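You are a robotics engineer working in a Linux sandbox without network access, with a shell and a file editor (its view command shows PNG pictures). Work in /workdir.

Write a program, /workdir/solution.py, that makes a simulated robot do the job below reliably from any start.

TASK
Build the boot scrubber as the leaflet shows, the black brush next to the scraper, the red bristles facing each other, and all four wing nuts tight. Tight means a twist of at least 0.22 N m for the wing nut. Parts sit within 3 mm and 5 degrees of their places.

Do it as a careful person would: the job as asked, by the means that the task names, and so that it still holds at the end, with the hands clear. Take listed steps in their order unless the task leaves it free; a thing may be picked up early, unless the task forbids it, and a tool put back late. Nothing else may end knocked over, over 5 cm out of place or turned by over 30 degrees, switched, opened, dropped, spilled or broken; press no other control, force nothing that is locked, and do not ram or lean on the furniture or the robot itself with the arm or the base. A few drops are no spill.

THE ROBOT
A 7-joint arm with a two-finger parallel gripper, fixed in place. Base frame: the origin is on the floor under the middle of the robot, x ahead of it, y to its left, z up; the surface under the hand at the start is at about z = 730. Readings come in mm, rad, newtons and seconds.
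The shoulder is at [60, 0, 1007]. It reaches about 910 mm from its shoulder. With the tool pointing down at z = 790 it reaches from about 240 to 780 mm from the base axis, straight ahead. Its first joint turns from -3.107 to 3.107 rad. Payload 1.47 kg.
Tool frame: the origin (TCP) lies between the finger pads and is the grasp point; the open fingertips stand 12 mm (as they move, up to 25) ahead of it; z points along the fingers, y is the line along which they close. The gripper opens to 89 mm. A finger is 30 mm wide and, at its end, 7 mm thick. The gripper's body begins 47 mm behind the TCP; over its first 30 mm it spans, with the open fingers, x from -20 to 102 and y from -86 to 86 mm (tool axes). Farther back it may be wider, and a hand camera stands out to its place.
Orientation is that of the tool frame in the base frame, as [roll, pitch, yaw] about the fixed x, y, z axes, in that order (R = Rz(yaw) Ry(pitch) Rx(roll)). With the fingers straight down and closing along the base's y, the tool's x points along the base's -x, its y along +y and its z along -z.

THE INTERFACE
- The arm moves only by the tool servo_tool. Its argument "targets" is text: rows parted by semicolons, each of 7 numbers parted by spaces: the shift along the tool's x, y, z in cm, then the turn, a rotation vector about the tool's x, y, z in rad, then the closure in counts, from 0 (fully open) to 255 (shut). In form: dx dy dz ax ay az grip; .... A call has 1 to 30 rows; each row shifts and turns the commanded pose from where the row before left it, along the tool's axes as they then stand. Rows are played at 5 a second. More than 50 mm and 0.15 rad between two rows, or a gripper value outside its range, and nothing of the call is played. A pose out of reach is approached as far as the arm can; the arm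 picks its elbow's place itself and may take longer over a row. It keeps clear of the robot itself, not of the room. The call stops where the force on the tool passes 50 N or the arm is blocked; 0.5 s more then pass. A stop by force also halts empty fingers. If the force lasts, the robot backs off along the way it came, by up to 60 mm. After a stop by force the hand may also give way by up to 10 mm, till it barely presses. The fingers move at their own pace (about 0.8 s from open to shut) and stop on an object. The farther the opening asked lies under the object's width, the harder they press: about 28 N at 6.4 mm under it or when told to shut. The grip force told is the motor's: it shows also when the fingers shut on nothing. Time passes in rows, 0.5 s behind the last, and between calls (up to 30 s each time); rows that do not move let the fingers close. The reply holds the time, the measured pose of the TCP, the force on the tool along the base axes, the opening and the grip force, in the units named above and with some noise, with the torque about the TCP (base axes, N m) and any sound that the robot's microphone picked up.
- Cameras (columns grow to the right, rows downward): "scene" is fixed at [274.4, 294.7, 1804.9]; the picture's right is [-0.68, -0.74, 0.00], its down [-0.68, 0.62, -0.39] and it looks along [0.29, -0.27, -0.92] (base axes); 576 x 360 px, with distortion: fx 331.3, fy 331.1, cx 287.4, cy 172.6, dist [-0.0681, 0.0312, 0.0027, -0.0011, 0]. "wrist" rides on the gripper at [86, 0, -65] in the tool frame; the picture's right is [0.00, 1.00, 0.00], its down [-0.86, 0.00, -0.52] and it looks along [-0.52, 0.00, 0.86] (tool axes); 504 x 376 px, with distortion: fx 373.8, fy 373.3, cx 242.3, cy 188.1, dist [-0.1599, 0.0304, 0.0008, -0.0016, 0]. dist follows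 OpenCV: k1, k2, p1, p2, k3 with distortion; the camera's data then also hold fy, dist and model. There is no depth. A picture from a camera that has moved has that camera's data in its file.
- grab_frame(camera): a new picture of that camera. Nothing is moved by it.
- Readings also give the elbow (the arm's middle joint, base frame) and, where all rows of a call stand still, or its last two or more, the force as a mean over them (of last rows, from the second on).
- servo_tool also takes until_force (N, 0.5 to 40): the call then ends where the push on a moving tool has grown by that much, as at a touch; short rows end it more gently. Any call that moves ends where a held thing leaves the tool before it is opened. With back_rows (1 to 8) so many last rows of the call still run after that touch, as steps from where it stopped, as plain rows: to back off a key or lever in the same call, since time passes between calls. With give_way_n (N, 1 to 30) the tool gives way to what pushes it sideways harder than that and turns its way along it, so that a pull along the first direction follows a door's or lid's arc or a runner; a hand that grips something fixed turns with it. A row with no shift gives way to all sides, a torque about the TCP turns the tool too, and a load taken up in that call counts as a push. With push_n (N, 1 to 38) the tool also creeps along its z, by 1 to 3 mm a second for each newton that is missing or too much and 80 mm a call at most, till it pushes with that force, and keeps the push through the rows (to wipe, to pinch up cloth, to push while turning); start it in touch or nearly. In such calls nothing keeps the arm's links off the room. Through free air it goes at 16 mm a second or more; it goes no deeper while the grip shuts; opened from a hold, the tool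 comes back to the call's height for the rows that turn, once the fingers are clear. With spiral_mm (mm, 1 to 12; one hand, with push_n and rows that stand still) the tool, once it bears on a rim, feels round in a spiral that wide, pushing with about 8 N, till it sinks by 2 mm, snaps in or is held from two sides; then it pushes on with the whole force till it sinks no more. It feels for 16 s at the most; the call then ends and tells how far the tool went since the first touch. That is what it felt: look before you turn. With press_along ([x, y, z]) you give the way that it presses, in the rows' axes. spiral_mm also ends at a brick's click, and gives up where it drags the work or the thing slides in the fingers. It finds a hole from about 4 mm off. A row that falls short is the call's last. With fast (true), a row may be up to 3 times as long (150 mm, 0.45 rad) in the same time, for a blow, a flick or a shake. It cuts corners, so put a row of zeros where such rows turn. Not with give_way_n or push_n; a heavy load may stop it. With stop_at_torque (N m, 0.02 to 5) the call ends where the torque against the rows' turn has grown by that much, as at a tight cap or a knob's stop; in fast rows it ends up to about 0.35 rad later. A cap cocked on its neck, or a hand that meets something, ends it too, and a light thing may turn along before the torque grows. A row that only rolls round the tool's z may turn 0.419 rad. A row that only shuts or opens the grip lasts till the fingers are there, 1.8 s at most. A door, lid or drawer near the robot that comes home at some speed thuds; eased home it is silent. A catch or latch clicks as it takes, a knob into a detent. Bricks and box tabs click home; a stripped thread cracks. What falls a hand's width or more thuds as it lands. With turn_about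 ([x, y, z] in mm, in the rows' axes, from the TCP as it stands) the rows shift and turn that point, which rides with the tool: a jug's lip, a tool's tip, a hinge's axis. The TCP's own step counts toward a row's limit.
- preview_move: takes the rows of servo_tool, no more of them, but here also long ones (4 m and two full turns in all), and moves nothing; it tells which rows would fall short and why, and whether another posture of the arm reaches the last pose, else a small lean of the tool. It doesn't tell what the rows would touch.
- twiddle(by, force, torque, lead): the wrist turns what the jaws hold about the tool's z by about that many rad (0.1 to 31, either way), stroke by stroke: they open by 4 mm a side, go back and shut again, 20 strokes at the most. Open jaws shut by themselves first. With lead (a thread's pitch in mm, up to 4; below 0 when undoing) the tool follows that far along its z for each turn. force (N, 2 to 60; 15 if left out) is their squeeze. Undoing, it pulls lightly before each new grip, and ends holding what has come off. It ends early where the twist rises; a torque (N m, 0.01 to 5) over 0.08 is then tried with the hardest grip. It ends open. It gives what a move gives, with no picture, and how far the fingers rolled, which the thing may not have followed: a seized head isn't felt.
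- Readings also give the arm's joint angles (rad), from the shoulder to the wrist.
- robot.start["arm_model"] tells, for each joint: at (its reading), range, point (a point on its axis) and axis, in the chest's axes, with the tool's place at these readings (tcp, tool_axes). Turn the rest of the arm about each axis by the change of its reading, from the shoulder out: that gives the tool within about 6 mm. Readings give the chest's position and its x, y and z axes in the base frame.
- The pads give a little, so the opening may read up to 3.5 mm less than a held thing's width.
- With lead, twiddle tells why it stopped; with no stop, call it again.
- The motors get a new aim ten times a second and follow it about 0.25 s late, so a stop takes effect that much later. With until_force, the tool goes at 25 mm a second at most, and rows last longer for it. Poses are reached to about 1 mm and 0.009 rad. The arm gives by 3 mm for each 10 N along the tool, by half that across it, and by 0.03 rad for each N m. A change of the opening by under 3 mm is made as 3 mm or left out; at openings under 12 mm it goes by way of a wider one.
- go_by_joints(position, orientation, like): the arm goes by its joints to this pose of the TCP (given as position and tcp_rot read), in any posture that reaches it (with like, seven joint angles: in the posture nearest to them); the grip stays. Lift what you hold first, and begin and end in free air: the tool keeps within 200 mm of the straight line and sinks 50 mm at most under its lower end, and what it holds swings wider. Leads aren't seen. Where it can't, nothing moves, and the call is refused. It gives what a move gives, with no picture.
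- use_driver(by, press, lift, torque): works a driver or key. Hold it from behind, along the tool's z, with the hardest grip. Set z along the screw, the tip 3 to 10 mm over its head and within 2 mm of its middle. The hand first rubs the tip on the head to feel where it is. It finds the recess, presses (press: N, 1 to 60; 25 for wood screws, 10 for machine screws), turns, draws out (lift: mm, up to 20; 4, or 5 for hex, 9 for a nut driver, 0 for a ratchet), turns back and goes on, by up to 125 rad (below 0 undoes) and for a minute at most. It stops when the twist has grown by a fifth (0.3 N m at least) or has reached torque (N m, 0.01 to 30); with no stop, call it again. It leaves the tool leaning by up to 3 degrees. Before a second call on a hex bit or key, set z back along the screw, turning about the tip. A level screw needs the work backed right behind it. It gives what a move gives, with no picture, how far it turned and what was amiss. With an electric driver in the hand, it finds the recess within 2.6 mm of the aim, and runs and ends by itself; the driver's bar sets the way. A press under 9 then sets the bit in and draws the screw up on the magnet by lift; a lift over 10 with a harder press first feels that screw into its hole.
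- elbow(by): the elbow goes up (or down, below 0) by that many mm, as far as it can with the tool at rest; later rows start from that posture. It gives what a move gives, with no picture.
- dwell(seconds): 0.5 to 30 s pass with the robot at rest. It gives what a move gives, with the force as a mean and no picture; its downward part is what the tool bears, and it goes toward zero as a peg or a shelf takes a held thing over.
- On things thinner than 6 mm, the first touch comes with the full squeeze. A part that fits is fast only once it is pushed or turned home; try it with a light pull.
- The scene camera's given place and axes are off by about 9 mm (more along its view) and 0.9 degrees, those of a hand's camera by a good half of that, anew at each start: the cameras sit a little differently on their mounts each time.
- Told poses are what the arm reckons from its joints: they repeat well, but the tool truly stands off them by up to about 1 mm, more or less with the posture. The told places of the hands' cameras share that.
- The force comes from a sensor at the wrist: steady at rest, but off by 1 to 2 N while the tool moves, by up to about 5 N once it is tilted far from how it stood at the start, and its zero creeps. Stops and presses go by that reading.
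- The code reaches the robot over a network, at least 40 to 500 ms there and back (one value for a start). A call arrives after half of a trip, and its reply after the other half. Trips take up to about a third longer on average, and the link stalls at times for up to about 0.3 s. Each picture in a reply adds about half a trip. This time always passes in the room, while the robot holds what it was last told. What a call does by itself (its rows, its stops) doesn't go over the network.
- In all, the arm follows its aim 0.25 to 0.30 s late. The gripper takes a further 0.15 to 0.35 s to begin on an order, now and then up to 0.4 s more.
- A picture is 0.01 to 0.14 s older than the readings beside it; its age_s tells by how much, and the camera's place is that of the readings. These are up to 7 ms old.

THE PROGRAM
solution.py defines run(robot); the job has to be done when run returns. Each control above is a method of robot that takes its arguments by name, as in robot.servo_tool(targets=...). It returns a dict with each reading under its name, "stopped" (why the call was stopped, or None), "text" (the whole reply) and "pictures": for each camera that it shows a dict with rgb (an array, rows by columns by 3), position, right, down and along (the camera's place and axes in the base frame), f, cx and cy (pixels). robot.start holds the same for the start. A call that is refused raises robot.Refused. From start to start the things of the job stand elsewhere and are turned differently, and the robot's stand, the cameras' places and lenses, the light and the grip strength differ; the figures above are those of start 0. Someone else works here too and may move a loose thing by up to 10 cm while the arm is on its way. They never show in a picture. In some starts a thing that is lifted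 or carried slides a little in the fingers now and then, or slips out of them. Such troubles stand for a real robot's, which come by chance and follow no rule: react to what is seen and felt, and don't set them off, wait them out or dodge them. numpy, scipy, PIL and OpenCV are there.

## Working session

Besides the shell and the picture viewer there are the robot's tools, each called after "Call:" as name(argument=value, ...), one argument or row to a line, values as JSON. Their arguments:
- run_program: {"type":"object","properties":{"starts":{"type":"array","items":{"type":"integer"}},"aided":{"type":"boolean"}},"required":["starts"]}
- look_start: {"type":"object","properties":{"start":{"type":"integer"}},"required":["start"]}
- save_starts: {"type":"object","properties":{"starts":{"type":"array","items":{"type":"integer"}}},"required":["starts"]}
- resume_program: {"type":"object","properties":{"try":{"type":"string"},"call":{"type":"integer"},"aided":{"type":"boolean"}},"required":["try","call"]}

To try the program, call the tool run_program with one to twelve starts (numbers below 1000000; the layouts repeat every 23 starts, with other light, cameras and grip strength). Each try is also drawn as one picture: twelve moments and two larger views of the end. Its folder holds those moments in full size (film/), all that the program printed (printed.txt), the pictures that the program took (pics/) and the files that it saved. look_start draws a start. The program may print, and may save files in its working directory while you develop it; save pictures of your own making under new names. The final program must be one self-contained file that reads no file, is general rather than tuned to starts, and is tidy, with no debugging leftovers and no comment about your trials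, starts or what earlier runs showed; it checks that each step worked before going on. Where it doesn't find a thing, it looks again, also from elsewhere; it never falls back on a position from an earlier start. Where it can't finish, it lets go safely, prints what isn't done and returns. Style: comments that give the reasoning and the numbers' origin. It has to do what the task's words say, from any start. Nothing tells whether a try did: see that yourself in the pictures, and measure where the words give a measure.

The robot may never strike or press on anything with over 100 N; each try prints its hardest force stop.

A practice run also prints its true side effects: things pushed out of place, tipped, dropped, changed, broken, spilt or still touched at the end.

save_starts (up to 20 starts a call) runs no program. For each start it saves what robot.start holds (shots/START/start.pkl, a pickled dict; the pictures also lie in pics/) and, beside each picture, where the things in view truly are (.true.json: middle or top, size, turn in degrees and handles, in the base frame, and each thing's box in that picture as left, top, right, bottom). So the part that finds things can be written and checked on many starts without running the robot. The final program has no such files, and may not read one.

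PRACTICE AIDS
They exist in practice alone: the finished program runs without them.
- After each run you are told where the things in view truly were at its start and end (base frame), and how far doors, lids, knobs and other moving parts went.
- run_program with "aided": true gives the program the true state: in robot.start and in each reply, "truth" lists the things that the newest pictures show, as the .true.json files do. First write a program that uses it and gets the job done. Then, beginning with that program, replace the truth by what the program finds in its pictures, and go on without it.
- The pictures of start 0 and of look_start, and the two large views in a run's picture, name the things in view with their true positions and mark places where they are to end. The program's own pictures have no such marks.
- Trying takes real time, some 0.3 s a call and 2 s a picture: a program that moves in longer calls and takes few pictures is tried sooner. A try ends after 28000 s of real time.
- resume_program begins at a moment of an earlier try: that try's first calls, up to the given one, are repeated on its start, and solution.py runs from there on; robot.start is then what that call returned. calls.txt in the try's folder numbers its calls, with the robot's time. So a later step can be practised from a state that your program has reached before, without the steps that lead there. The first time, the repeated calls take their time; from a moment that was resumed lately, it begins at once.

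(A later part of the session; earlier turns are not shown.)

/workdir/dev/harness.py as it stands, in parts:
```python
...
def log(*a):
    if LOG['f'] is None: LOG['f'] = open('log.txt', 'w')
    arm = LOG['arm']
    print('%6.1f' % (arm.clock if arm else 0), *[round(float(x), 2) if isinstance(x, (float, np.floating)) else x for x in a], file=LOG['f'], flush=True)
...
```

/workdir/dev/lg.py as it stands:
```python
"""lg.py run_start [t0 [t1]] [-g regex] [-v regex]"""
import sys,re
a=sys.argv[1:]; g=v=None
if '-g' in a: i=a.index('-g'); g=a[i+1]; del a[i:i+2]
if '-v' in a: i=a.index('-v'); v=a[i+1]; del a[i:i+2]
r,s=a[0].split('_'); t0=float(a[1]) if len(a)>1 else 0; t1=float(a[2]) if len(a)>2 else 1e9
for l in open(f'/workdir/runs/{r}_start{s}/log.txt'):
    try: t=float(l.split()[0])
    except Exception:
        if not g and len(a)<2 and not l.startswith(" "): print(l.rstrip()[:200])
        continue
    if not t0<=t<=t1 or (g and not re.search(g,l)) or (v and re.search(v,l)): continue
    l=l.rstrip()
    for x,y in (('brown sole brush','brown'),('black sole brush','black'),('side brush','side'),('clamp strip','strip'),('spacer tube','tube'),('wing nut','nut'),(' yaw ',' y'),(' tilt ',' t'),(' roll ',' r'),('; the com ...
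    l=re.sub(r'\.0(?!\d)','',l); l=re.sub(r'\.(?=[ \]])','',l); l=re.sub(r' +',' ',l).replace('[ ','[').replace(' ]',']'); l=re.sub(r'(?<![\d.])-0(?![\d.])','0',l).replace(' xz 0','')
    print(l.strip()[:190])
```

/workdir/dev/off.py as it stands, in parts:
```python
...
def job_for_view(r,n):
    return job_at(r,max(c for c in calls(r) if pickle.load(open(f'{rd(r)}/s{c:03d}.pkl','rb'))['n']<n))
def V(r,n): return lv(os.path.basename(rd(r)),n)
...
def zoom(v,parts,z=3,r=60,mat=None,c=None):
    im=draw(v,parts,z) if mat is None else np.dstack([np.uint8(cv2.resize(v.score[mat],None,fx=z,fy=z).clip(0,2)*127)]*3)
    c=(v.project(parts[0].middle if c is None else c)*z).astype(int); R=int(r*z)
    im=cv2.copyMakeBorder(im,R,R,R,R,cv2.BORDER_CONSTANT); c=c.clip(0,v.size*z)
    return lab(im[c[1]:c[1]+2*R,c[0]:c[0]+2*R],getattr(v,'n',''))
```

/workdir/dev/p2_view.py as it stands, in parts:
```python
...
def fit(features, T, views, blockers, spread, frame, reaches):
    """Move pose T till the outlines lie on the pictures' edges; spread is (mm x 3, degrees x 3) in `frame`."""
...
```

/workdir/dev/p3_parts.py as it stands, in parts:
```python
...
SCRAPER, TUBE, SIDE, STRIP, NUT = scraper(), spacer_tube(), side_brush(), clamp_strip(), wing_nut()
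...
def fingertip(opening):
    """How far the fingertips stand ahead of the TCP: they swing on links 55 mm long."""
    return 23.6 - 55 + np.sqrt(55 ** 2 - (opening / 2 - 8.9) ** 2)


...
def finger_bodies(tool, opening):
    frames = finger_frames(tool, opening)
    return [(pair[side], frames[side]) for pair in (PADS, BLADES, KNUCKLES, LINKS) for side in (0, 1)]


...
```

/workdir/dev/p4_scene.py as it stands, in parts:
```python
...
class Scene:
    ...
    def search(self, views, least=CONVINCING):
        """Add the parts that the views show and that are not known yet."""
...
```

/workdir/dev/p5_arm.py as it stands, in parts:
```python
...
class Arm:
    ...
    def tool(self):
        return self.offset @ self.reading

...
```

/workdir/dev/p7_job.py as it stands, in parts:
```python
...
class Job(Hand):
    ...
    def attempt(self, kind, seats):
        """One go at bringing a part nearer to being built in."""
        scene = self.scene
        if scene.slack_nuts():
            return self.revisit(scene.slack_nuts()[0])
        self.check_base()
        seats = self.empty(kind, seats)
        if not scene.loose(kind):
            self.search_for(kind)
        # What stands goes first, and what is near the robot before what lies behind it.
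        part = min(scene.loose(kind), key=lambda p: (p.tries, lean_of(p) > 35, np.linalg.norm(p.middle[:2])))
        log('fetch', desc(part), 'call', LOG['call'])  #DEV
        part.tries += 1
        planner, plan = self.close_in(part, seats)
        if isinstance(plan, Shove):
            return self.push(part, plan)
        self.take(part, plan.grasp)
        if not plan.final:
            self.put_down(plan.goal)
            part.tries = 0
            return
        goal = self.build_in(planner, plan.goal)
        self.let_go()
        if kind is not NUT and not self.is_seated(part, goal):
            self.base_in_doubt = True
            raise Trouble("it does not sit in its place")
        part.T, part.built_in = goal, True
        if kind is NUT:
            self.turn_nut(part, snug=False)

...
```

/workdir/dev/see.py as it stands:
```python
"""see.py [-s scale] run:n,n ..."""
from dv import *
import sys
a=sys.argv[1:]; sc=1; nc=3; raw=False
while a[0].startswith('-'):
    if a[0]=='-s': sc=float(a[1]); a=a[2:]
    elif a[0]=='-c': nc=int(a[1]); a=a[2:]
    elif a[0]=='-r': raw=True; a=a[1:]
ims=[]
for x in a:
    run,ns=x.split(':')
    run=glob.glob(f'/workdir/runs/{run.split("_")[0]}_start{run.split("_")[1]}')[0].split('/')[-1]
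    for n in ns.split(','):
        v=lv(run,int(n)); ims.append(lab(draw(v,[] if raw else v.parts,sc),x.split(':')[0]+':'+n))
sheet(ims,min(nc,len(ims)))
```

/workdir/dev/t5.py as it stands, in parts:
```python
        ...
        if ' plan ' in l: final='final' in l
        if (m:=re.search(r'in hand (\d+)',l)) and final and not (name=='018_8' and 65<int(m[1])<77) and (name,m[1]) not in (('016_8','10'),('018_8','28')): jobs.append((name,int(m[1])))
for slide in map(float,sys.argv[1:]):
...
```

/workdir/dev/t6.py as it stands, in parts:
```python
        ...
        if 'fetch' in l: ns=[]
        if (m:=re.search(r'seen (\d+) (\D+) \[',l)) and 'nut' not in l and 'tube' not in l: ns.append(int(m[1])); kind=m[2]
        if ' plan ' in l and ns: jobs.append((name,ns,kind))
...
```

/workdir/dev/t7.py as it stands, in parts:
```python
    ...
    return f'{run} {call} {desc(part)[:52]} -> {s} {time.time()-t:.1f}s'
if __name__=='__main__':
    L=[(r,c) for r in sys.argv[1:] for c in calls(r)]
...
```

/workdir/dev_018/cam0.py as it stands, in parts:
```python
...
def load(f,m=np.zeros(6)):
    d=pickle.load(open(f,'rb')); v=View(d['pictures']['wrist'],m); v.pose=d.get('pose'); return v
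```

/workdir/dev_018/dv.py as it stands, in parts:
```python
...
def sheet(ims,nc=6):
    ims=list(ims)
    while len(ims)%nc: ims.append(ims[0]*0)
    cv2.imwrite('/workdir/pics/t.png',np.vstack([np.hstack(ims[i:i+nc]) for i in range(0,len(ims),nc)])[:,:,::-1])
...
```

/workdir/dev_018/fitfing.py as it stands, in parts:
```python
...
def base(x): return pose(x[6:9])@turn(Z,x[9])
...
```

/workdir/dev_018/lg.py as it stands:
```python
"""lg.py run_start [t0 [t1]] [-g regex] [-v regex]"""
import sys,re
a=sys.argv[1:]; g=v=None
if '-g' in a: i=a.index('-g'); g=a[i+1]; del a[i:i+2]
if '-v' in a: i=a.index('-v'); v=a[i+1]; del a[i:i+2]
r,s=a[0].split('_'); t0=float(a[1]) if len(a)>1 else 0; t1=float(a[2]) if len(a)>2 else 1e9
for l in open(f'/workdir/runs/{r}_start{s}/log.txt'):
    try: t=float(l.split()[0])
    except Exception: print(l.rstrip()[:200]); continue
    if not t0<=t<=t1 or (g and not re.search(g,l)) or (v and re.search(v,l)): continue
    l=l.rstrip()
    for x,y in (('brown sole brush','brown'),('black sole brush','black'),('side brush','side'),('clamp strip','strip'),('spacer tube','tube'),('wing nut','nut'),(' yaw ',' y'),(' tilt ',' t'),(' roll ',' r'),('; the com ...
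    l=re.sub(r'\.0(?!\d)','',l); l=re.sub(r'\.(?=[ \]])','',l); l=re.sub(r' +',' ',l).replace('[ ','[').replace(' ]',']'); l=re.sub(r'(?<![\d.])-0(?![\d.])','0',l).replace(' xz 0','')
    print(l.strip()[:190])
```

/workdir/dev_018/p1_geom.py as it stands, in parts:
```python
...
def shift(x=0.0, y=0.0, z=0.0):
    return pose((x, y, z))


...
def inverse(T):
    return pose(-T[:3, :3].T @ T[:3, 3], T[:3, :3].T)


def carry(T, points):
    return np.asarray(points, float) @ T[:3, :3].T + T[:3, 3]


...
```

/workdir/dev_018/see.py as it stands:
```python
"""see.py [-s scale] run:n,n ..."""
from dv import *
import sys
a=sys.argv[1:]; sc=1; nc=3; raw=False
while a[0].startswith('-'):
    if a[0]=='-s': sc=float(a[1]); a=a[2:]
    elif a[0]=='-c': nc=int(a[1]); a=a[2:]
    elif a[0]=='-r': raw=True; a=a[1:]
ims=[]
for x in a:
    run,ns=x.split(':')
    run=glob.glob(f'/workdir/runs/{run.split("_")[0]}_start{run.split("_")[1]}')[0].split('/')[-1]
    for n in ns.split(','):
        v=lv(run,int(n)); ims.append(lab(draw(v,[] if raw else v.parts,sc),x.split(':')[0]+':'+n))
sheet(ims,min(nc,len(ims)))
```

View /workdir/pics/t.png

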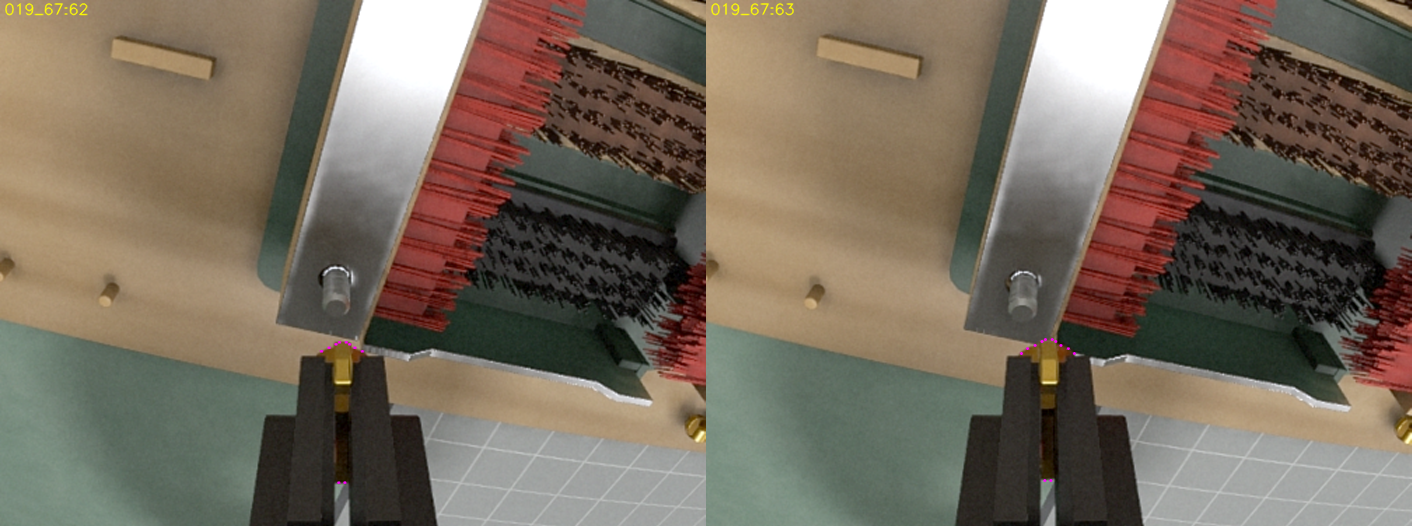

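```bash
cd /workdir/dev; cat p2*.py
```

```text
# ----------------------------------------------------------------------------------------
# Pictures of the hand camera, and fitting outlines to them
# ----------------------------------------------------------------------------------------
# The camera's stated place on the gripper; its true place is measured in every run.
STATED_MOUNT = pose((86, 0, -65), unit(np.array([[0, 1, 0], [-0.8568, 0, -0.5157], [-0.5157, 0, 0.8568]])).T)


def ramp(value, zero, one):
    return np.clip((value - zero) / (one - zero), 0, 1)


class View:
    def __init__(self, picture, opening, mount, balance):
        u, _, vt = np.linalg.svd(np.array([picture["right"], picture["down"], picture["along"]]).T)
        self.tool = pose(picture["position"], u @ vt) @ inverse(STATED_MOUNT)
        self.opening, self.mount = opening, mount
        self.raw = picture["rgb"].astype(np.float32)
        self.size = np.array(self.raw.shape[1::-1])
        self.focal = np.array([picture["f"], picture.get("fy", picture["f"])])
        self.centre = np.array([picture["cx"], picture["cy"]])
        self.lens = np.array(picture.get("dist", np.zeros(5)), float)
        self.set_balance(balance)

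    def set_balance(self, balance):
        """Scores from 0 to 1 for each material, once the board has its usual colour."""
        self.rgb = self.raw * np.float32(balance)
        r, g, b = cv2.split(cv2.GaussianBlur(self.rgb, (0, 0), 0.7) + 3)
        light = (r + g + b) / 3
        steel = ramp(b / r, 0.72, 0.90) * ramp(g / r, 1.12, 1.05)
        glint = ramp(self.raw[..., 0], 200, 230) * ramp(g / r, 0.87, 0.92) * ramp(b / g, 0.96, 0.88)
        black = np.maximum(ramp(light, 110, 75) * ramp(g / r, 1.13, 1.06) * ramp(b / r, 0.74, 0.86),
                           ramp(light, 62, 44) * ramp(g / r, 1.32, 1.22) * ramp(g / r, 0.70, 0.77))
        brass = np.maximum(ramp(b / g, 0.60, 0.44) * ramp(g / r, 0.56, 0.64), glint * ramp(g / r, 1.08, 1.04))
        self.score = {
            "green": ramp(g / r, 0.88, 1.04),
            "dark": ramp(light, 85, 45),
            # The grey mat in shadow is nearly black too, so this score goes on rising with darkness.
            "black": black * (1 + 1.2 * np.log(np.clip(80 / light, 1, 2.6))),
            "brass": brass,
            # Thin brass edges blur into the grey mat or a shiny strip; against those, being yellowish is enough.
            "yellow": brass + np.maximum(brass, ramp(b / g, 0.90, 0.72)),
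            "red": ramp(g / r, 0.52, 0.42) * ramp(b / g, 0.60, 0.72),
            "brown": ramp(g / r, 0.79, 0.73) * ramp(g / r, 0.48, 0.56) * ramp(b / g, 0.58, 0.68) * ramp(r, 150, 120),
            "wood": ramp(g / r, 0.98, 0.90) * ramp(g / r, 0.62, 0.72) * ramp(light, 35, 60),
            "steel": steel,
            "not steel": 1 - steel,
            "shade": -np.log(light),
        }

    @property
    def camera(self):
        return self.tool @ self.mount

    @property
    def eye(self):
        return self.camera[:3, 3]

    def project(self, points):
        q = carry(inverse(self.camera), points)
        n = q[..., :2] / np.maximum(q[..., 2:], 1.0)
        x, y = n[..., 0], n[..., 1]
        r2 = np.minimum(x * x + y * y, 2.0)
        k1, k2, p1, p2, k3 = self.lens
        bent = n * (1 + r2 * (k1 + r2 * (k2 + r2 * k3)))[..., None]
        bent += np.stack([2 * p1 * x * y + p2 * (r2 + 2 * x * x), p1 * (r2 + 2 * y * y) + 2 * p2 * x * y], -1)
        return bent * self.focal + self.centre

    def rays(self, pixels):
        n = (np.array(pixels, float).reshape(-1, 1, 2) - self.centre) / self.focal
        n = cv2.undistortPointsIter(n, np.eye(3), self.lens, None, None, (cv2.TERM_CRITERIA_COUNT, 20, 0))
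        return np.c_[n[:, 0], np.ones(len(n))] @ self.camera[:3, :3].T

    def at_height(self, pixels, z):
        rays = self.rays(pixels)
        return self.eye + rays * (z - self.eye[2]) / rays[:, 2:]

    def pixel_size(self, points):
        return np.linalg.norm(points - self.eye, axis=-1) / self.focal[0]

    def within(self, pixels, margin=2):
        return ((pixels >= margin) & (pixels <= self.size - 1 - margin)).all(-1)

    @staticmethod
    def sample(image, pixels):
        pixels = np.float32(pixels)
        return cv2.remap(image, pixels[..., 0], pixels[..., 1], cv2.INTER_LINEAR, borderMode=cv2.BORDER_REPLICATE)


def in_the_way(view, middle, radius, bodies):
    """Those (solid, pose) bodies that may hide some of the ball round `middle`."""
    sight, distance = unit(middle - view.eye), np.linalg.norm(middle - view.eye)
    near = []
    for solid, T in bodies:
        to_body = carry(T, solid.middle) - view.eye
        along = np.clip(to_body @ sight, 0, distance)
        if np.linalg.norm(to_body - along * sight) < solid.radius + radius * min(1, (along + solid.radius) / distance):
            near.append((solid, T))
    return near


def hidden(view, points, bodies, before=0.999):
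    """Which points have one of the (solid, pose) bodies in their line of sight."""
    result = np.zeros(len(points), bool)
    for solid, T in bodies:
        back = inverse(T)
        result |= solid.entry(carry(back, view.eye), carry(back, points)) < before
    return result


def outline(view, feature, T, blockers=()):
    """The visible outline of a feature at pose T: points in its frame, outward normals in the picture."""
    eye, own = carry(inverse(T), view.eye), [(s, T) for s in feature.solids + feature.masks]
    found = []
    for k, solid in enumerate(feature.solids):
        rim = solid.on_outline(eye)
        points, tangents = solid.points[rim], solid.tangents[rim]
        out = unit(np.cross(tangents, points - eye))
        out *= np.sign((out * (points - solid.middle)).sum(1))[:, None]
        pixels = view.project(carry(T, points))
        normals = unit(view.project(carry(T, points + 0.1 * tangents)) - pixels)[:, ::-1] * (1, -1)
        out *= 2.5 * view.pixel_size(carry(T, points))[:, None]
        beside = carry(T, points + out)
        normals *= np.sign((normals * (view.project(beside) - pixels)).sum(1))[:, None]
        keep = view.within(pixels, 4) & ~hidden(view, beside, own[:k] + own[k + 1:], np.inf)
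        keep &= ~hidden(view, beside, blockers, 1.0) & ~hidden(view, carry(T, points - out), blockers)
        found.append((points[keep], normals[keep]))
    return [np.concatenate(column) for column in zip(*found)]


def find_edges(view, material, pixels, normals, reach):
    """Along each normal, the pixel where the material ends, and by how much its score drops."""
    steps = np.arange(-reach - 2, reach + 2.25, 0.5)
    profile = view.sample(view.score[material], pixels[:, None] + steps[:, None] * normals[:, None])
    drop = (profile[:, :-8] + profile[:, 2:-6] - profile[:, 6:-2] - profile[:, 8:]) / 2
    steps = steps[4:-4]
    best = (drop * (1 - 0.5 * (steps / reach) ** 2)).argmax(1)
    offset = steps[best]
    # The scores saturate, so the edge is refined to where the two sides' colours mix by half.
    near = np.arange(-2.5, 2.75, 0.5)
    for _ in range(2):
        colours = view.sample(view.rgb, pixels[:, None] + (offset[:, None] + near)[..., None] * normals[:, None])
        inner, outer = colours[:, :2].mean(1, keepdims=True), colours[:, -2:].mean(1, keepdims=True)
        share = ((colours - outer) * (inner - outer)).sum(2) / (((inner - outer) ** 2).sum(2) + 1e-3)
        offset = offset + np.clip((np.clip(share, 0, 1).mean(1) - 0.5) * 5.5, -1, 1)
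    edges = pixels + offset[:, None] * normals
    return edges, drop[np.arange(len(best)), best] * view.within(edges, 3)


class Edges:
    """The edges in a picture that lie within `reach` mm of a feature's outline."""

    def __init__(self, view, feature, T, blockers, reach):
        self.view = view
        self.points, self.normals = outline(view, feature, T, blockers)
        self.pixels, self.noise = np.zeros((0, 2)), 1.0
        if len(self.points):
            size = np.median(view.pixel_size(carry(T, self.points)))
            reach = np.clip(max(reach, 2 * feature.roughness) / size, 2, 40)
            pixels, drop = find_edges(view, feature.material, view.project(carry(T, self.points)), self.normals, reach)
            clear = drop > 0.35
            self.points, self.normals, self.pixels = self.points[clear], self.normals[clear], pixels[clear]
            self.noise = reach / 4

    def misfit(self, T):
        return ((self.view.project(carry(T, self.points)) - self.pixels) * self.normals).sum(1) / self.noise


def robust_steps(misfit, x, spread, rounds=3):
    """Gauss-Newton with Cauchy weights, and a prior of the given spread round x = 0."""
    for _ in range(rounds):
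        r = misfit(x)
        J = np.stack([(misfit(x + d) - r) * 1e3 for d in np.diag(spread * 1e-3)], 1)
        weight = 0.25 / (1 + r * r)    # neighbouring edge points err together, so each counts a quarter
        x = x - spread * np.linalg.solve(J.T @ (J * weight[:, None]) + np.eye(len(x)), J.T @ (weight * r) + x / spread)
    return x


def fit(features, T, views, blockers, spread, frame, reaches):
    """Move pose T till the outlines lie on the pictures' edges; spread is (mm x 3, degrees x 3) in `frame`."""
    inside, spread = inverse(frame) @ T, np.r_[spread[:3], np.radians(spread[3:])]
    step = np.zeros(6)
    for reach in reaches:
        edges = [Edges(view, feature, nudged(frame, step) @ inside, near, reach)
                 for view, near in zip(views, blockers) for feature in features]

        def misfit(x):
            moved = nudged(frame, x) @ inside
            return np.concatenate([e.misfit(moved) for e in edges])

        step = robust_steps(misfit, step, spread)
    return nudged(frame, step) @ inside


def contrast(features, T, views, blockers):
    """How well pose T explains the pictures (1 = the material ends all along the outline), and mm of outline seen."""
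    drops = []
    for view, near in zip(views, blockers):
        for feature in features:
            points, normals = outline(view, feature, T, near)
            if len(points):
                points = carry(T, points)
                across = normals * (1.5 + (0.4 + 1.5 * feature.roughness) / view.pixel_size(points))[:, None]
                inner, outer = view.sample(view.score[feature.material], view.project(points) + np.stack([-across, across]))
                drops += list(np.clip(inner - outer, 0, 1))
    return float(np.mean(drops)) if drops else 0.0, 2.0 * len(drops)
```

```bash
cd /workdir/dev; python3 lg.py 019_63 198 260 | cut -c1-200 | grep -v found | head -12; python3 - <<'EOF'
import pickle
print([t['name'] for t in pickle.load(open('/workdir/runs/019_start67/v003.pkl','rb'))['truth']])
EOF
for r in 019_68 019_60; do echo $r; python3 lg.py $r -g 'TROUBLE|refused|SOUND|DOUBT|touch|astray|NOT|checked' | cut -c1-170; done
```

```text
198 astray [3 -4 -4.1] [0.8 -0.1 -1.6] 4 {} False
198.9 in hand 20 [0 0 0] [0] w 40.2 black [624.5 -59.4 881] y90 t0 | [622 -58 880] y-91 t2
203.5 touch at -0.32 f [0.5 -0.2 0.3] t [5 5 -1]
205.5 firmer -0.52 f [-0.2 0 0.5] stopped
209.8 spiral to [-1.4 0.4 3.6] way 10.02 row 2: it sank and bears again or is held from two sides
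209.8 lowered [-1.4 0.4 3.6] drop 3.4 f [0.2 0.4 0.5] stopped
216.3 pressed 0 0.98 f [0.6 -0.3 0.4]
227.9 base checked 0.94 [-2.1 -0.5 0 0 0 0.5]
227.9 fetch scraper [574 -359.6 766.1] y90 t0 call 103
232.1 seen 24 scraper [574.5 -359.8 765.6] y90 t0 [0.98 0.98] | [573 -359 766] y-90 t0
232.1 plan final y-90 t0 r0 w 4 22 cost 0 -> [574.5 -60.9 749.3] y-89 t0 r0
236.3 grip 3.8 off [-0.5 -0.1 0.3] f [0.5 0.3 -0.1]
['black sole brush', 'brown sole brush', 'brown sole brush', 'mud scraper', 'side brush', 'clamp strip', 'side brush', 'clamp strip', 'spacer tube', 'spacer tube', 'spacer tube', 'spacer tube', 'wing nut', 'wing nut', 'wing nut', 'wing nut']
019_68
117.8 TROUBLE no clear way was found
421.6 touch at -1.27 f [0.3 0 -0.1] t [0 -1 0]
427.9 touch at -2.59 f [-0.4 0 -1.3] t [0 4 0]
434.5 touch at -1.21 f [0.2 -0.1 -0.2] t [3 -3 0]
441.2 touch at -1.15 f [0.3 0.1 1.3] t [1 21 0]
447.8 touch at -2.81 f [0 0.1 -1.2] t [-4 1 1]
454.4 touch at -1.05 f [0.3 0 0] t [-2 -4 1]
460.9 touch at -1.51 f [0.1 -0.1 0.4] t [2 3 1]
475 astray [1.6 -2.4 0.1] [-0.5 -0.1 1.2] 10 {'until_force': 10} True
652.6 in hand 68 DOUBT [0 0 0] [112 0.24 0.51] w 17.6 nut [447.4 -180 869] y-29 t91 | [446 -182 869] y-46 t90
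689.3 swing refused [443.6 -130.5 971.6] y35 t68 r-9 [-0.39 -0.15 -0.07 2.21 -0.01 1.08 2.11] [-0.89 0.11 0 2.24 1.04 1.6 -2.25]
858.8 swing refused [445.4 -232.1 971] y77 t76 r0 [-0.67 0.13 -0.02 1.89 0 1.12 1.09] [-0.99 0.59 0 1.59 0.86 2.01 -2.45]
1016.5 swing refused [440.2 -290.2 970.8] y54 t75 r0 [-0.72 0.31 -0.05 1.65 0.02 1.18 2.47] [-1.13 0.44 0 1.83 1.04 1.75 -2.39]
019_60
284.8 SOUND ['heard: thud']
286.6 TROUBLE a move was stopped (row 5: the held thing left the tool)
305.3 swing refused [436 314.7 966.9] y-50 t70 r0 [0.9 0.26 0.03 1.76 -0.38 1 -1.84] [1.15 0.43 0 1.81 -1.01 1.69 2.35]
397.1 TROUBLE a move was stopped (row 5: the held thing left the tool)
489 touch at -0.78 f [-0.3 0.3 -0.6] t [-4 6 -1]
718.6 swing refused [428.2 -251.7 970.8] y62 t75 r0 [-0.69 0 -0.01 2.05 0 1.09 1.02] [-1.1 0.42 0 1.86 0.97 1.83 -2.44]
893.6 TROUBLE the fingers closed to 4 mm
917 TROUBLE a move was stopped (row 5: the held thing left the tool)
1106.3 TROUBLE the fingers closed to 0 mm
1121.4 TROUBLE it is not where it was
1373.5 TROUBLE a move was stopped (row 5: the held thing left the tool)
1396.6 in hand 113 DOUBT [0 0 0] [108 0.35 0.35] w 14 nut [448.8 -0.2 867.6] y-160 t119 xz 1 | [447 2 869] y-140 t90
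1453.2 TROUBLE the fingers closed to 15 mm
1486.5 touch at 2.47 f [-0.1 0.1 0.5] t [-4 4 -2]
```

```bash
cd /workdir/dev; python3 lg.py 019_68 408 480 | cut -c1-170; python3 lg.py 019_68 105 135 | cut -c1-170;  python3 lg.py 019_60 1480 1510 -v 'stroke' | cut -c1-170; grep -h "touch at" /workdir/runs/01[6-9]*/log.txt | wc -l;  grep -h "lowered" /workdir/runs/01[6-9]*/log.txt | wc -l; grep -h "spiral to" /workdir/runs/01[2-9]*/log.txt | cut -c1-120
```

```text
409.5 seen 50 strip [694.7 -231.1 750.6] y0 t0 [0.78 0.78] | [698 -231 751] y-90 t0
409.5 plan final y0 t0 r-8 w 28 46 cost 32 -> [684.6 -150.9 818] y0 t0 r-8
414.2 grip 28.1 off [0.1 0.1 -0.2] f [0.3 0.4 0]
417 in hand 51 [0 0.3 -0.3] [160 0.76] w 28.1 strip [684.6 -151 870.3] y0 t0 | [688 -151 871] y-90 t4
421.6 touch at -1.27 f [0.3 0 -0.1] t [0 -1 0]
423.4 in hand 52 [0.2 0.1 -0.1] [162 0.75] w 28.1 strip [685 -151.2 870.2] y0 t0 | [688 -151 872] y-90 t4
427.9 touch at -2.59 f [-0.4 0 -1.3] t [0 4 0]
429.6 in hand 53 [0.2 0.1 0] [160 0.74] w 28.1 strip [684.3 -151.3 870.6] y0 t0 | [687 -151 872] y-90 t4
434.5 touch at -1.21 f [0.2 -0.1 -0.2] t [3 -3 0]
436.4 in hand 54 [0.6 0 0] [162 0.74] w 28.1 strip [685 -151.5 869.4] y0 t0 | [687 -151 871] y-90 t4
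441.2 touch at -1.15 f [0.3 0.1 1.3] t [1 21 0]
442.9 in hand 55 [0.7 0 0] [164 0.74] w 28.1 strip [685.8 -152.2 869.4] y0 t0 | [687 -152 871] y-90 t4
447.8 touch at -2.81 f [0 0.1 -1.2] t [-4 1 1]
449.7 in hand 56 [0.1 0 0] [164 0.74] w 28.1 strip [685.4 -152.3 869.7] y0 t0 | [687 -152 871] y-90 t4
454.4 touch at -1.05 f [0.3 0 0] t [-2 -4 1]
456.2 in hand 57 [0 0 0] [164 0.75] w 28.1 strip [685 -151.8 869.1] y0 t0 | [686 -152 871] y-90 t4
460.9 touch at -1.51 f [0.1 -0.1 0.4] t [2 3 1]
462.6 in hand 58 [0 0 0] [164 0.74] w 28.1 strip [685.4 -153 869.6] y0 t0 | [687 -153 871] y-90 t4
468.5 lowered [0.7 -2 5.6] drop 4.01 f [0 0.3 -1.2]
475 astray [1.6 -2.4 0.1] [-0.5 -0.1 1.2] 10 {'until_force': 10} True
475 pressed 0 0.72 f [-0.5 -0.1 1.2]
475 fetch nut [420.3 -175.1 739.1] y132 t87 xz -1 call 303
478.2 seen 59 nut [420.2 -175.2 737.7] y134 t90 xz 8 [0.93 0.93] | [421 -175 738] y134 t90
107.5 seen 16 black [786.3 -329.2 760.6] y93 t0 [0.96 0.93] | [787 -329 760] y93 t0
111.8 seen 17 black [786.5 -329.4 760.5] y93 t0 [0.96 0.98] | [787 -329 760] y93 t0
111.8 plan stage y-92 t19 r-14 w 44 70 cost 155.2 rough -> [402.3 -59.8 730] y28 t19 r-14
117.8 grip 40.7 off [-0.4 -1.6 -1.1] f [-0.3 -0.6 2.8]
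117.8 TROUBLE no clear way was found
124.5 in hand 18 [0 0 0] [0] w 40.7 black [402.4 -59.3 879.7] y-127 t0 | [403 -59 880] y-128 t1
129.5 put down dz 0.15 True
132.3 fetch black [402.6 -59 749.1] y-128 t0 call 72
1481.9 in hand 122 [1.6 0.2 0] [36 0.94] w 3.6 nut [753.4 132.6 870.9] y15 t0 | [751 133 868] y-165 t1
1486.5 touch at 2.47 f [-0.1 0.1 0.5] t [-4 4 -2]
1489.1 firmer -3.93 f [3.5 1.1 -0.3] stopped
1490.1 lowered [1.2 0 3.1] drop 0 f [2.6 0.9 2.1]
67
291
  71.8    spiral to [0.4 1.6 0. ] way 8.02 stopped in row 2: it sank and bears again, or is held from two sides; the com
  99.8    spiral to [-1.1  0.2  6. ] way 8.05 stopped in row 2: it sank and bears again, or is held from two sides; the 
 116.2    spiral to [-1.   0.9  5. ] way 8.05 stopped in row 2: it sank and bears again, or is held from two sides; the 
  71.0    spiral to [ 0.3 -0.5  5.3] way 8.07 None
 168.8    spiral to [-2.5  1.3  5. ] way 8.01 None
 238.2    spiral to [-0.5  0.3  5.9] way 87.14 None
 294.9    spiral to [-1.   0.   6.2] way 86.9 None
 653.4    spiral to [-4.6 -2.5  7. ] way 6.97 stopped in row 2: it sank and bears again, or is held from two sides; the 
 671.5    spiral to [2.7 0.7 6.7] way 6.97 stopped in row 2: it sank and bears again, or is held from two sides; the com
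 684.2    spiral to [-8.3 -4.8  6.4] way 6.97 None
 702.3    spiral to [-11.9  -7.2   1.9] way 6.97 None
 851.4    spiral to [-1.2  0.   5.1] way 6.94 stopped in row 2: it sank and bears again, or is held from two sides; the 
 867.1    spiral to [-1.  -0.3  4.9] way 6.94 stopped in row 2: it sank and bears again, or is held from two sides; the 
 882.4    spiral to [-2.6 -0.5  4.7] way 6.94 stopped in row 2: it sank and bears again, or is held from two sides; the 
 898.3    spiral to [1.8 0.3 4.6] way 6.94 stopped in row 2: it sank and bears again, or is held from two sides; the com
 923.0    spiral to [-1.1 -1.6  4.1] way 6.94 None
 784.4    spiral to [-1.1 -0.2  5.2] way 6.85 stopped in row 2: it sank and bears again, or is held from two sides; the 
 797.9    spiral to [-1.  -0.4  5.4] way 6.85 stopped in row 2: it sank and bears again, or is held from two sides; the 
 821.1    spiral to [-1.7  0.7  4.7] way 6.85 None
 853.9    spiral to [0.8 2.1 4.4] way 6.85 None
 899.4    spiral to [-1.9 -0.1  4.6] way 6.85 stopped in row 2: it sank and bears again, or is held from two sides; the 
 914.1    spiral to [-1.9 -0.2  4.7] way 6.85 stopped in row 2: it sank and bears again, or is held from two sides; the 
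 929.8    spiral to [-3.4 -0.2  4.5] way 6.85 stopped in row 2: it sank and bears again, or is held from two sides; the 
 943.7    spiral to [-0.6 -0.1  4.6] way 6.85 stopped in row 2: it sank and bears again, or is held from two sides; the 
 967.0    spiral to [-0.7 -0.4  4.1] way 6.85 None
  79.6    spiral to [-1.7  1.2  4.1] way 10.06 None
 859.7    spiral to [ 0.2 -0.3  0.1] way 7.02 None
1173.2    spiral to [-0.5  0.1 -0.2] way 6.97 stopped in row 2: it sank and bears again, or is held from two sides; the 
  63.1    spiral to [-0.5  2.1 -3.8] way 10.01 stopped in row 2: it sank and bears again, or is held from two sides; the
 114.1    spiral to [ 0.1 -1.5  5.4] way 10.01 stopped in row 2: it sank and bears again, or is held from two sides; the
 205.7    spiral to [-0.8 -4.5  3.5] way 10.09 stopped in row 2: it sank and bears again, or is held from two sides; the
 223.0    spiral to [-1.2 -5.   3.7] way 10.09 stopped in row 2: it sank and bears again, or is held from two sides; the
 246.7    spiral to [-0.9 -4.3  3.7] way 10.09 stopped in row 2: it sank and bears again, or is held from two sides; the
 798.8    spiral to [-0.7 -0.2 -0. ] way 6.98 None
 133.7    spiral to [-0.5 -1.9  4. ] way 10.03 stopped in row 2: it sank and bears again, or is held from two sides; the
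 144.2    spiral to [-1.8 -1.3  3.5] way 10.02 None
 170.3    spiral to [-0.2 -1.1  3.5] way 10.02 None
 196.6    spiral to [-1.7 -1.5  3.7] way 10.02 None
 209.8    spiral to [-1.4  0.4  3.6] way 10.02 stopped in row 2: it sank and bears again, or is held from two sides; the
 120.6    spiral to [-0.2  1.5  1.6] way 10.01 stopped in row 2: it sank and bears again, or is held from two sides; the
 735.0    spiral to [-3.8 -0.7 -0.7] way 6.91 None
 754.0    spiral to [ 0.8 -6.4 -6.8] way 6.91 stopped in row 2: it sank and bears again, or is held from two sides; the 
 770.1    spiral to [ 0.4 -5.9 -6.8] way 6.91 stopped in row 2: it sank and bears again, or is held from two sides; the 
 787.2    spiral to [ 3.4 -4.3 -7. ] way 6.91 stopped in row 2: it sank and bears again, or is held from two sides; the 
 804.5    spiral to [-2.9  4.8 -0.1] way 6.91 stopped in row 2: it sank and bears again, or is held from two sides; the 
```

```bash
cd /workdir/dev; python3 lg.py 019_68 385 410 | cut -c1-170; python3 see.py -s 1.4 -c 2 019_68:49,50,51,58
```

```text
389.9 grip 28.1 off [-0.2 0.5 -0.6] f [-0.3 -0.2 0.7]
392.6 in hand 49 [-0.2 0.4 -0.4] [162 0.97] w 28.1 strip [684 32.9 870.1] y0 t0 | [686 33 871] y-90 t4
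398.6 lowered [0.3 0.3 5.1] drop 3.82 f [0.1 0.2 -0.5]
404.7 pressed 0 0.93 f [-0.7 0.1 1.4]
404.7 fetch strip [697.3 -230.8 752.1] y0 t0 call 244
409.5 seen 50 strip [694.7 -231.1 750.6] y0 t0 [0.78 0.78] | [698 -231 751] y-90 t0
409.5 plan final y0 t0 r-8 w 28 46 cost 32 -> [684.6 -150.9 818] y0 t0 r-8
```

View /workdir/pics/t.png

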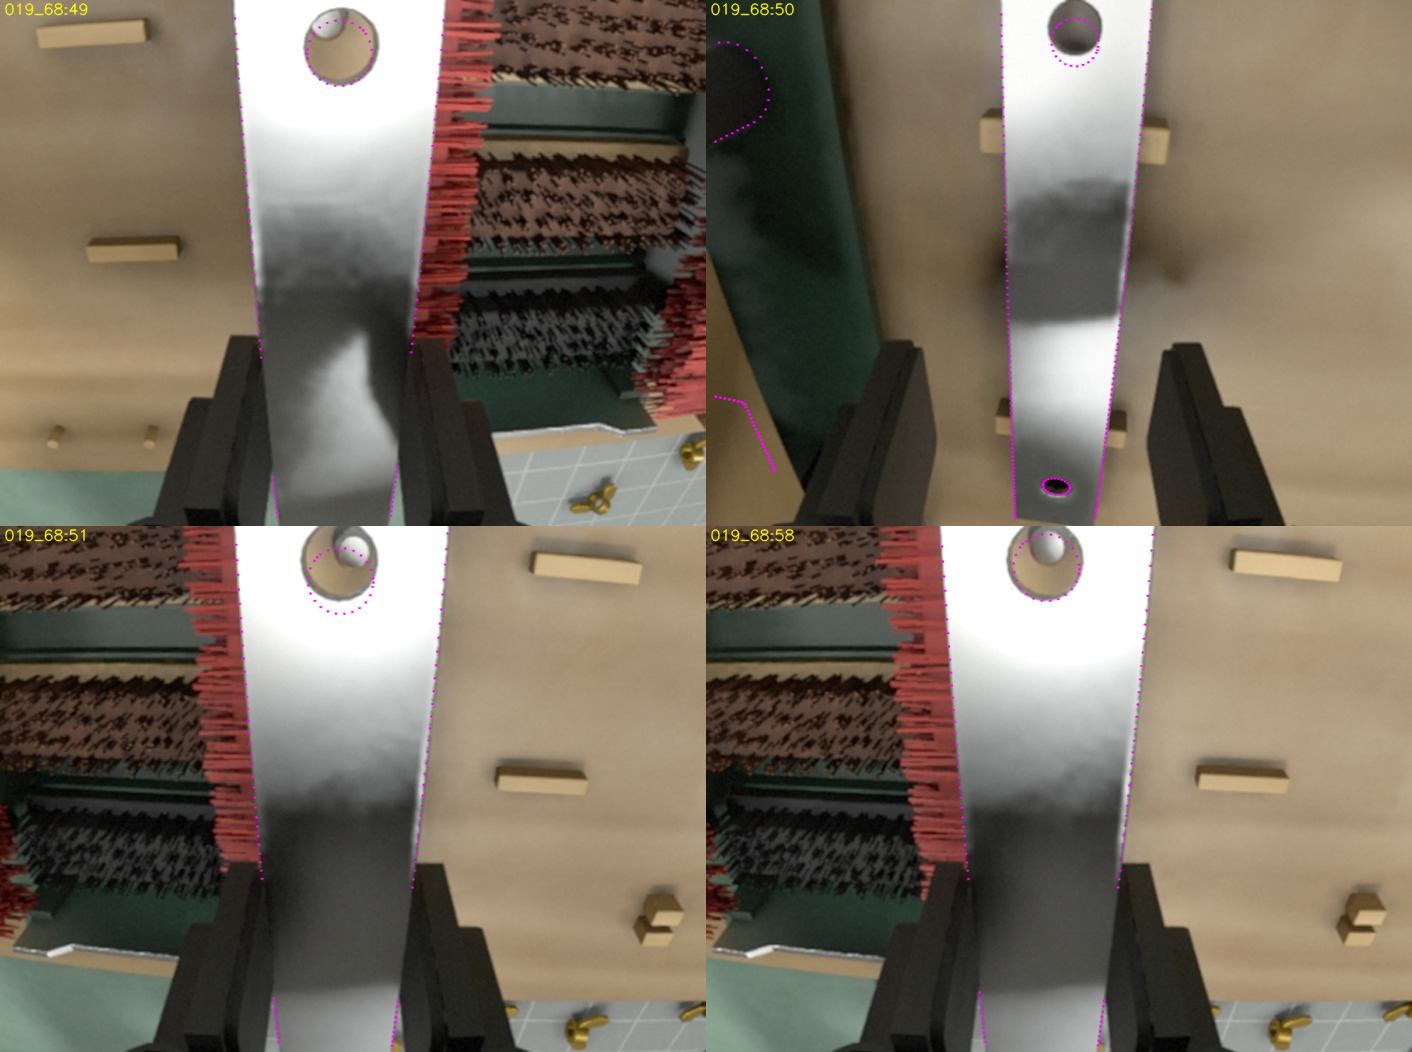

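```bash
cd /workdir/dev; cat > t9.py <<'EOF'
"""entry statistics per kind"""
import glob,re,sys,collections
S=collections.defaultdict(list)
for pat in sys.argv[1:]:
  for f in sorted(glob.glob(f'/workdir/runs/{pat}*/log.txt')):
    kind=None;n=0;sp=0
    for l in open(f):
        m=re.search(r'fetch (\w+ \w+|scraper)',l)
        if m: kind=m.group(1);n=0;sp=0
        if 'touch at' in l or 'too high' in l: n+=1
        if 'spiral to' in l: sp+=1
        if ' lowered ' in l: S[kind].append((n,sp,f.split('/')[-2]+'@'+l.split()[0]))
        if 'would not go in' in l: S[kind].append((99,sp,f.split('/')[-2]+'@'+l.split()[0]))
for k,v in S.items(): print(k,len(v),'clean',sum(n==0 for n,_,_ in v),[f"{w.replace('start','')}:{n}/{s}" for n,s,w in v if n])
EOF
python3 t9.py 018 019; sed -n 60,133p p1_geom.py
```

```text
brown sole 32 clean 30 ['019_63@63.5:1/0', '019_64@120.6:1/1']
black sole 16 clean 12 ['018_16@133.7:1/1', '018_7@174.5:1/0', '019_63@209.8:4/4', '019_67@174.8:1/0']
scraper 16 clean 15 ['019_63@267.4:1/0']
spacer tube 61 clean 59 ['018_7@269.9:1/0', '018_7@297.4:1/0']
side brush 27 clean 25 ['018_13@498.1:1/0', '018_8@584.1:10/0']
clamp strip 26 clean 15 ['018_10@416.6:1/0', '018_13@574.0:1/0', '018_15@393.5:1/0', '018_15@429.9:1/0', '018_2@502.2:1/0', '018_4@569.8:1/0', '018_7@449.2:1/0', '019_57@469.3:1/0', '019_60@498.3:1/0', '019_64@469.1:1/0', '019_68@468.5:7/0']
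wing nut 51 clean 45 ['018_15@859.0:1/0', '018_4@1078.5:1/0', '018_4@1226.8:1/0', '018_7@973.5:1/0', '019_60@1490.1:1/0', '019_67@804.5:99/5']
def step_between(A, B):
    D = inverse(A) @ B
    return np.r_[D[:3, 3], vector_of(D[:3, :3])]


def swing(a, b):
    """The shortest rotation vector that turns direction a into direction b."""
    axis = np.cross(a, b)
    return unit(axis) * np.arctan2(np.linalg.norm(axis), a @ b)


def degrees_between(a, b):
    return np.degrees(np.arccos(np.clip(unit(a) @ unit(b), -1, 1)))


def heading(T):
    return np.degrees(np.arctan2(T[1, 0], T[0, 0]))


class Solid:
    """A convex body, with points strung along its edges for outlines and clearances."""

    def __init__(self, corners, spacing=2.0):
        hull = ConvexHull(np.array(corners, float))
        self.corners, self.middle = hull.points, hull.points.mean(0)
        self.radius = np.linalg.norm(self.corners - self.middle, axis=1).max()
        self.planes = np.unique(hull.equations.round(6), axis=0)
        samples = []
        for face, (triangle, neighbours) in enumerate(zip(hull.simplices, hull.neighbors)):
            for k, other in enumerate(neighbours):
                if other > face and hull.equations[face, :3] @ hull.equations[other, :3] < 0.9999:
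                    a, b = np.delete(triangle, k)
                    count = max(1, round(np.linalg.norm(hull.points[a] - hull.points[b]) / spacing))
                    samples += [(a, b, face, other, (i + 0.5) / count) for i in range(count)]
        samples = np.array(samples)
        a, b, left, right = samples[:, :4].astype(int).T
        self.ends = a, b, samples[:, 4:]  #DEV
        self.points = hull.points[a] + samples[:, 4:] * (hull.points[b] - hull.points[a])
        self.tangents = unit(hull.points[b] - hull.points[a])
        self.faces = hull.equations[left], hull.equations[right]

    def on_outline(self, eye):
        left, right = (face[:, :3] @ eye + face[:, 3] > 0 for face in self.faces)
        return left != right

    def entry(self, eye, points):
        """Where the rays from the eye enter the body (1 = at the point; inf = they miss)."""
        slope = (points - eye) @ self.planes[:, :3].T
        t = -(self.planes[:, :3] @ eye + self.planes[:, 3]) / np.where(abs(slope) < 1e-9, 1e-9, slope)
        near, far = np.where(slope < 0, t, 0).max(1), np.where(slope >= 0, t, np.inf).min(1)
        return np.where(near < far, near, np.inf)

    def gap(self, points):
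        """A lower bound of each point's distance from the body; negative inside."""
        return (points @ self.planes[:, :3].T + self.planes[:, 3]).max(1)


def box(xs, ys, zs, spacing=2.0):
    return Solid(list(itertools.product(xs, ys, zs)), spacing)


def ring(radius, z, x=0.0, y=0.0, sides=24):
    angles = np.arange(sides) * 2 * np.pi / sides
    return [(x + radius * np.cos(a), y + radius * np.sin(a), z) for a in angles]


def cylinder(radius, zs, x=0.0, y=0.0, sides=24, spacing=2.0):
    return Solid([p for z in zs for p in ring(radius, z, x, y, sides)], spacing)


def plate(outline_xz, thickness, spacing=2.0):
    return Solid([(x, s * thickness / 2, z) for x, z in outline_xz for s in (-1, 1)], spacing)
```

```bash
cd /workdir/dev; cat > t10.py <<'EOF'
from off import *
import re
def cases(pats,name):
  for pat in pats:
    for f in sorted(glob.glob(f'/workdir/runs/{pat}*/log.txt')):
        r=f.split('/')[-2].replace('start','');L=open(f).read().split('\n'); cur=None
        for l in L:
            if 'fetch' in l: cur=dict(run=r,hand=[],touch=0) if name in l else None
            if cur is None: continue
            m=re.search(r' seen (\d+)',l)
            if m: cur['seen']=int(m.group(1))
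            if ' plan ' in l: cur['plan']=l.split('plan')[1].split(' w ')[0]
            m=re.search(r'in hand (\d+)',l)
            if m: cur['hand'].append(int(m.group(1)))
            if 'touch at' in l: cur['touch']+=1
            if ' lowered ' in l: yield cur
if __name__=='__main__':
  for c in cases(['018','019'],'clamp strip'):
    v=V(c['run'],c['hand'][0]); p=v.parts[0]
    t=min([t for t in v.truth if 'strip' in t['name']],key=lambda t:np.linalg.norm(t['centre']-p.middle))
    s=V(c['run'],c['seen']); q=min([q for q in s.parts if q.kind is STRIP and not getattr(q,'built_in',0)],key=lambda q:np.linalg.norm(q.middle-s.tool[:3,3]))
    u=min([t for t in s.truth if 'strip' in t['name']],key=lambda t:np.linalg.norm(t['centre']-q.middle))
    job=job_for_view(c['run'],c['seen'])
    held=inverse(v.tool)@p.T
    fingers=[finger_bodies(v.tool,v.opening)]
    T=fit(STRIP.features,p.T,[v],fingers,np.array([3,.3,1,.3,1,.3]),v.tool@shift(z=fingertip(v.opening)-5),(4,3,2,1,.6))
    print(c['run'],c['hand'][0],c['plan'],'touch',c['touch'],'seen-true',(q.middle-u['centre']).round(1),'hand-true',(p.middle-t['centre']).round(1),t['tilt'],'refit',(carry(T,STRIP.middle)-p.middle).round(1),'base',job.scene.base[:2,3].round(1),'held',held[:3,3].round(0))
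EOF
python3 t10.py
```

```text
018_10 45  final yaw 0 tilt -0 roll 8 touch 0 seen-true [ 1.4 -0.6  1. ] hand-true [ 1.1 -0.6  0.4] 4 refit [-0.2 -0.  -0.2] base [674.8 -60.1] held [-0. -0. 20.]
018_10 47  final yaw 0 tilt -0 roll -8 touch 1 seen-true [ 0.7 -0.7  0.7] hand-true [ 0.2 -1.  -0.5] 4 refit [-0.1 -0.  -0.2] base [674.8 -60.1] held [-0.  0. 20.]
018_13 55  final yaw -180 tilt -0 roll -8 touch 0 seen-true [-0.5  0.7  1.2] hand-true [-1.  -0.3  0.3] 4 refit [ 1.1  0.1 -0.9] base [672.9 -58.3] held [ 0.  0. 20.]
018_13 57  final yaw 0 tilt -0 roll -8 touch 1 seen-true [-1.3  0.8  0.8] hand-true [-0.9 -0.3  0.3] 4 refit [ 0.8 -0.1  0.3] base [672.9 -58.3] held [ 0.  0. 20.]
018_15 42  final yaw -0 tilt 0 roll 8 touch 1 seen-true [-1.6  1.4  0.7] hand-true [-1.6  0.9 -0.6] 4 refit [-0.2 -0.1 -0.7] base [672.6 -58. ] held [-1. -0. 20.]
018_15 45  final yaw -0 tilt -0 roll -8 touch 1 seen-true [-1.5  1.1  0.3] hand-true [-1.9  1.2 -1. ] 4 refit [-0.1 -0.  -0.5] base [672.6 -58. ] held [-1.  0. 21.]
018_16 44  final yaw -180 tilt -0 roll -8 touch 0 seen-true [-1.6  0.6  0.4] hand-true [-2.7  0.3 -0.6] 4 refit [-0.1  0.  -0.6] base [671.2 -58.5] held [-1.  0. 20.]
018_16 46  final yaw 0 tilt -0 roll -8 touch 0 seen-true [-2.3  0.9 -0. ] hand-true [-2.1  0.6 -0.9] 4 refit [-0.1  0.  -0.4] base [671.2 -58.5] held [-0.  0. 20.]
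018_2 57  final yaw 0 tilt -0 roll -8 touch 1 seen-true [1.2 1.  0.7] hand-true [ 1.1  0.8 -0.4] 4 refit [-0.3  0.1 -0.9] base [674.6  41.9] held [-1.  0. 20.]
018_2 60  final yaw 0 tilt -0 roll 8 touch 0 seen-true [1.1 1.  0.7] hand-true [ 0.1  0.9 -0.7] 4 refit [-0.1  0.  -0.5] base [674.6  41.9] held [-0. -0. 20.]
018_4 50  final yaw -180 tilt -0 roll -8 touch 0 seen-true [1.9 0.7 0.7] hand-true [ 0.6  0.5 -0.3] 4 refit [-0.2  0.1 -0.7] base [ 674.5 -108.3] held [-1.  0. 20.]
018_4 52  final yaw 0 tilt 0 roll -8 touch 1 seen-true [0.3 0.5 0.4] hand-true [ 0.1  0.5 -0.5] 4 refit [ 0.6 -0.  -0.2] base [ 674.5 -108.3] held [11.  0. 20.]
018_7 48  final yaw 0 tilt -0 roll -8 touch 1 seen-true [0.2 1.6 0.6] hand-true [ 0.3  0.8 -0.5] 4 refit [-0.1  0.  -0.6] base [674.1  42.7] held [-1.  0. 19.]
018_7 51  final yaw 0 tilt 0 roll 8 touch 0 seen-true [0.3 1.9 0.8] hand-true [-0.4  1.7 -0.4] 4 refit [-0.2 -0.1 -0.7] base [674.1  42.7] held [-1. -0. 21.]
019_57 47  final yaw 0 tilt -0 roll 8 touch 0 seen-true [-1.5  0.9  0.6] hand-true [-2.  -0.1  0.4] 4 refit [-0.3  0.  -0.9] base [671.5  -8.5] held [-1. -0. 20.]
019_57 49  final yaw 0 tilt -0 roll -8 touch 1 seen-true [-3.   0.8  0.3] hand-true [-3.1  1.  -0.1] 4 refit [ 0.5 -0.  -0.4] base [671.5  -8.5] held [ 0.  0. 20.]
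019_60 51  final yaw 0 tilt -0 roll -8 touch 1 seen-true [-0.2 -0.8  0.5] hand-true [-0.9 -1.3 -0.6] 4 refit [ 1.1  0.1 -0.6] base [673.8  40.3] held [-0.  0. 20.]
019_60 54  final yaw 0 tilt -0 roll 8 touch 0 seen-true [-0.4 -0.5  0.7] hand-true [-0.4 -0.8  0.1] 4 refit [-0.1  0.  -0.6] base [673.8  40.3] held [-1. -0. 21.]
019_63 54  final yaw 0 tilt -0 roll 8 touch 0 seen-true [1.4 0.  1.6] hand-true [ 0.6 -0.6  1.1] 4 refit [-0.1  0.  -0.6] base [672.5 -59.9] held [-1. -0. 20.]
019_63 56  final yaw 0 tilt -0 roll -8 touch 0 seen-true [ 1.1 -0.9  1.3] hand-true [ 0.3 -1.2  0.9] 4 refit [ 1.3 -0.6  1.2] base [672.5 -59.9] held [-1.  0. 20.]
019_64 48  final yaw 0 tilt -0 roll 8 touch 1 seen-true [-2.2 -0.1  0.9] hand-true [-2.3 -0.3 -0.4] 4 refit [-0.4 -0.1 -0.8] base [671.9 -58.8] held [-0. -0. 20.]
019_64 51  final yaw 0 tilt -0 roll -8 touch 0 seen-true [-2.   0.1  0.6] hand-true [-2.1  0.1 -0.9] 4 refit [-0.1 -0.  -0.3] base [671.9 -58.8] held [-1.  0. 20.]
019_67 47  final yaw -0 tilt -0 roll 8 touch 0 seen-true [0.2 1.6 0.8] hand-true [ 0.4  1.  -0.1] 4 refit [-0.2 -0.  -0.5] base [674.1  -7.3] held [-0. -0. 21.]
019_67 49  final yaw -0 tilt -0 roll -8 touch 0 seen-true [0.4 1.4 0.7] hand-true [0.5 0.7 0.2] 4 refit [-0.1  0.  -0.4] base [674.1  -7.3] held [-0.  0. 20.]
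019_68 49  final yaw 0 tilt -0 roll 8 touch 0 seen-true [-1.8  0.3  0.4] hand-true [-2.  -0.1 -0.9] 4 refit [-0.1  0.  -0.4] base [672.3 -58.9] held [ 0. -0. 21.]
019_68 51  final yaw 0 tilt -0 roll -8 touch 7 seen-true [-3.3 -0.1 -0.4] hand-true [-3.4  0.  -0.7] 4 refit [ 1.8  0.  -0.3] base [672.3 -58.9] held [-0.  0. 20.]
```

```bash
cd /workdir/dev; cat > t2.py <<'EOF'
from t10 import *
ims=[]
C=list(cases(['018','019'],'clamp strip'))
for c in C[-12:]:
  for n in (c['seen'],c['hand'][0]):
    v=V(c['run'],n); p=min([q for q in v.parts if q.kind is STRIP],key=lambda q:np.linalg.norm(q.middle-v.tool[:3,3]))
    h=min([carry(p.T,(x,0,1.5)) for x in (-68,68)],key=lambda h:np.linalg.norm(h-v.eye))
    a=zoom(v,[p],z=2,r=36,c=h); b=zoom(v,[p],z=2,r=36,c=h,mat='not steel')
    ims.append(lab(np.vstack([a,b]),c['run'][4:]+' '*5+'T'*min(c['touch'],1)))
sheet(ims,8)
EOF
python3 t2.py
```

```text
(no output)
```

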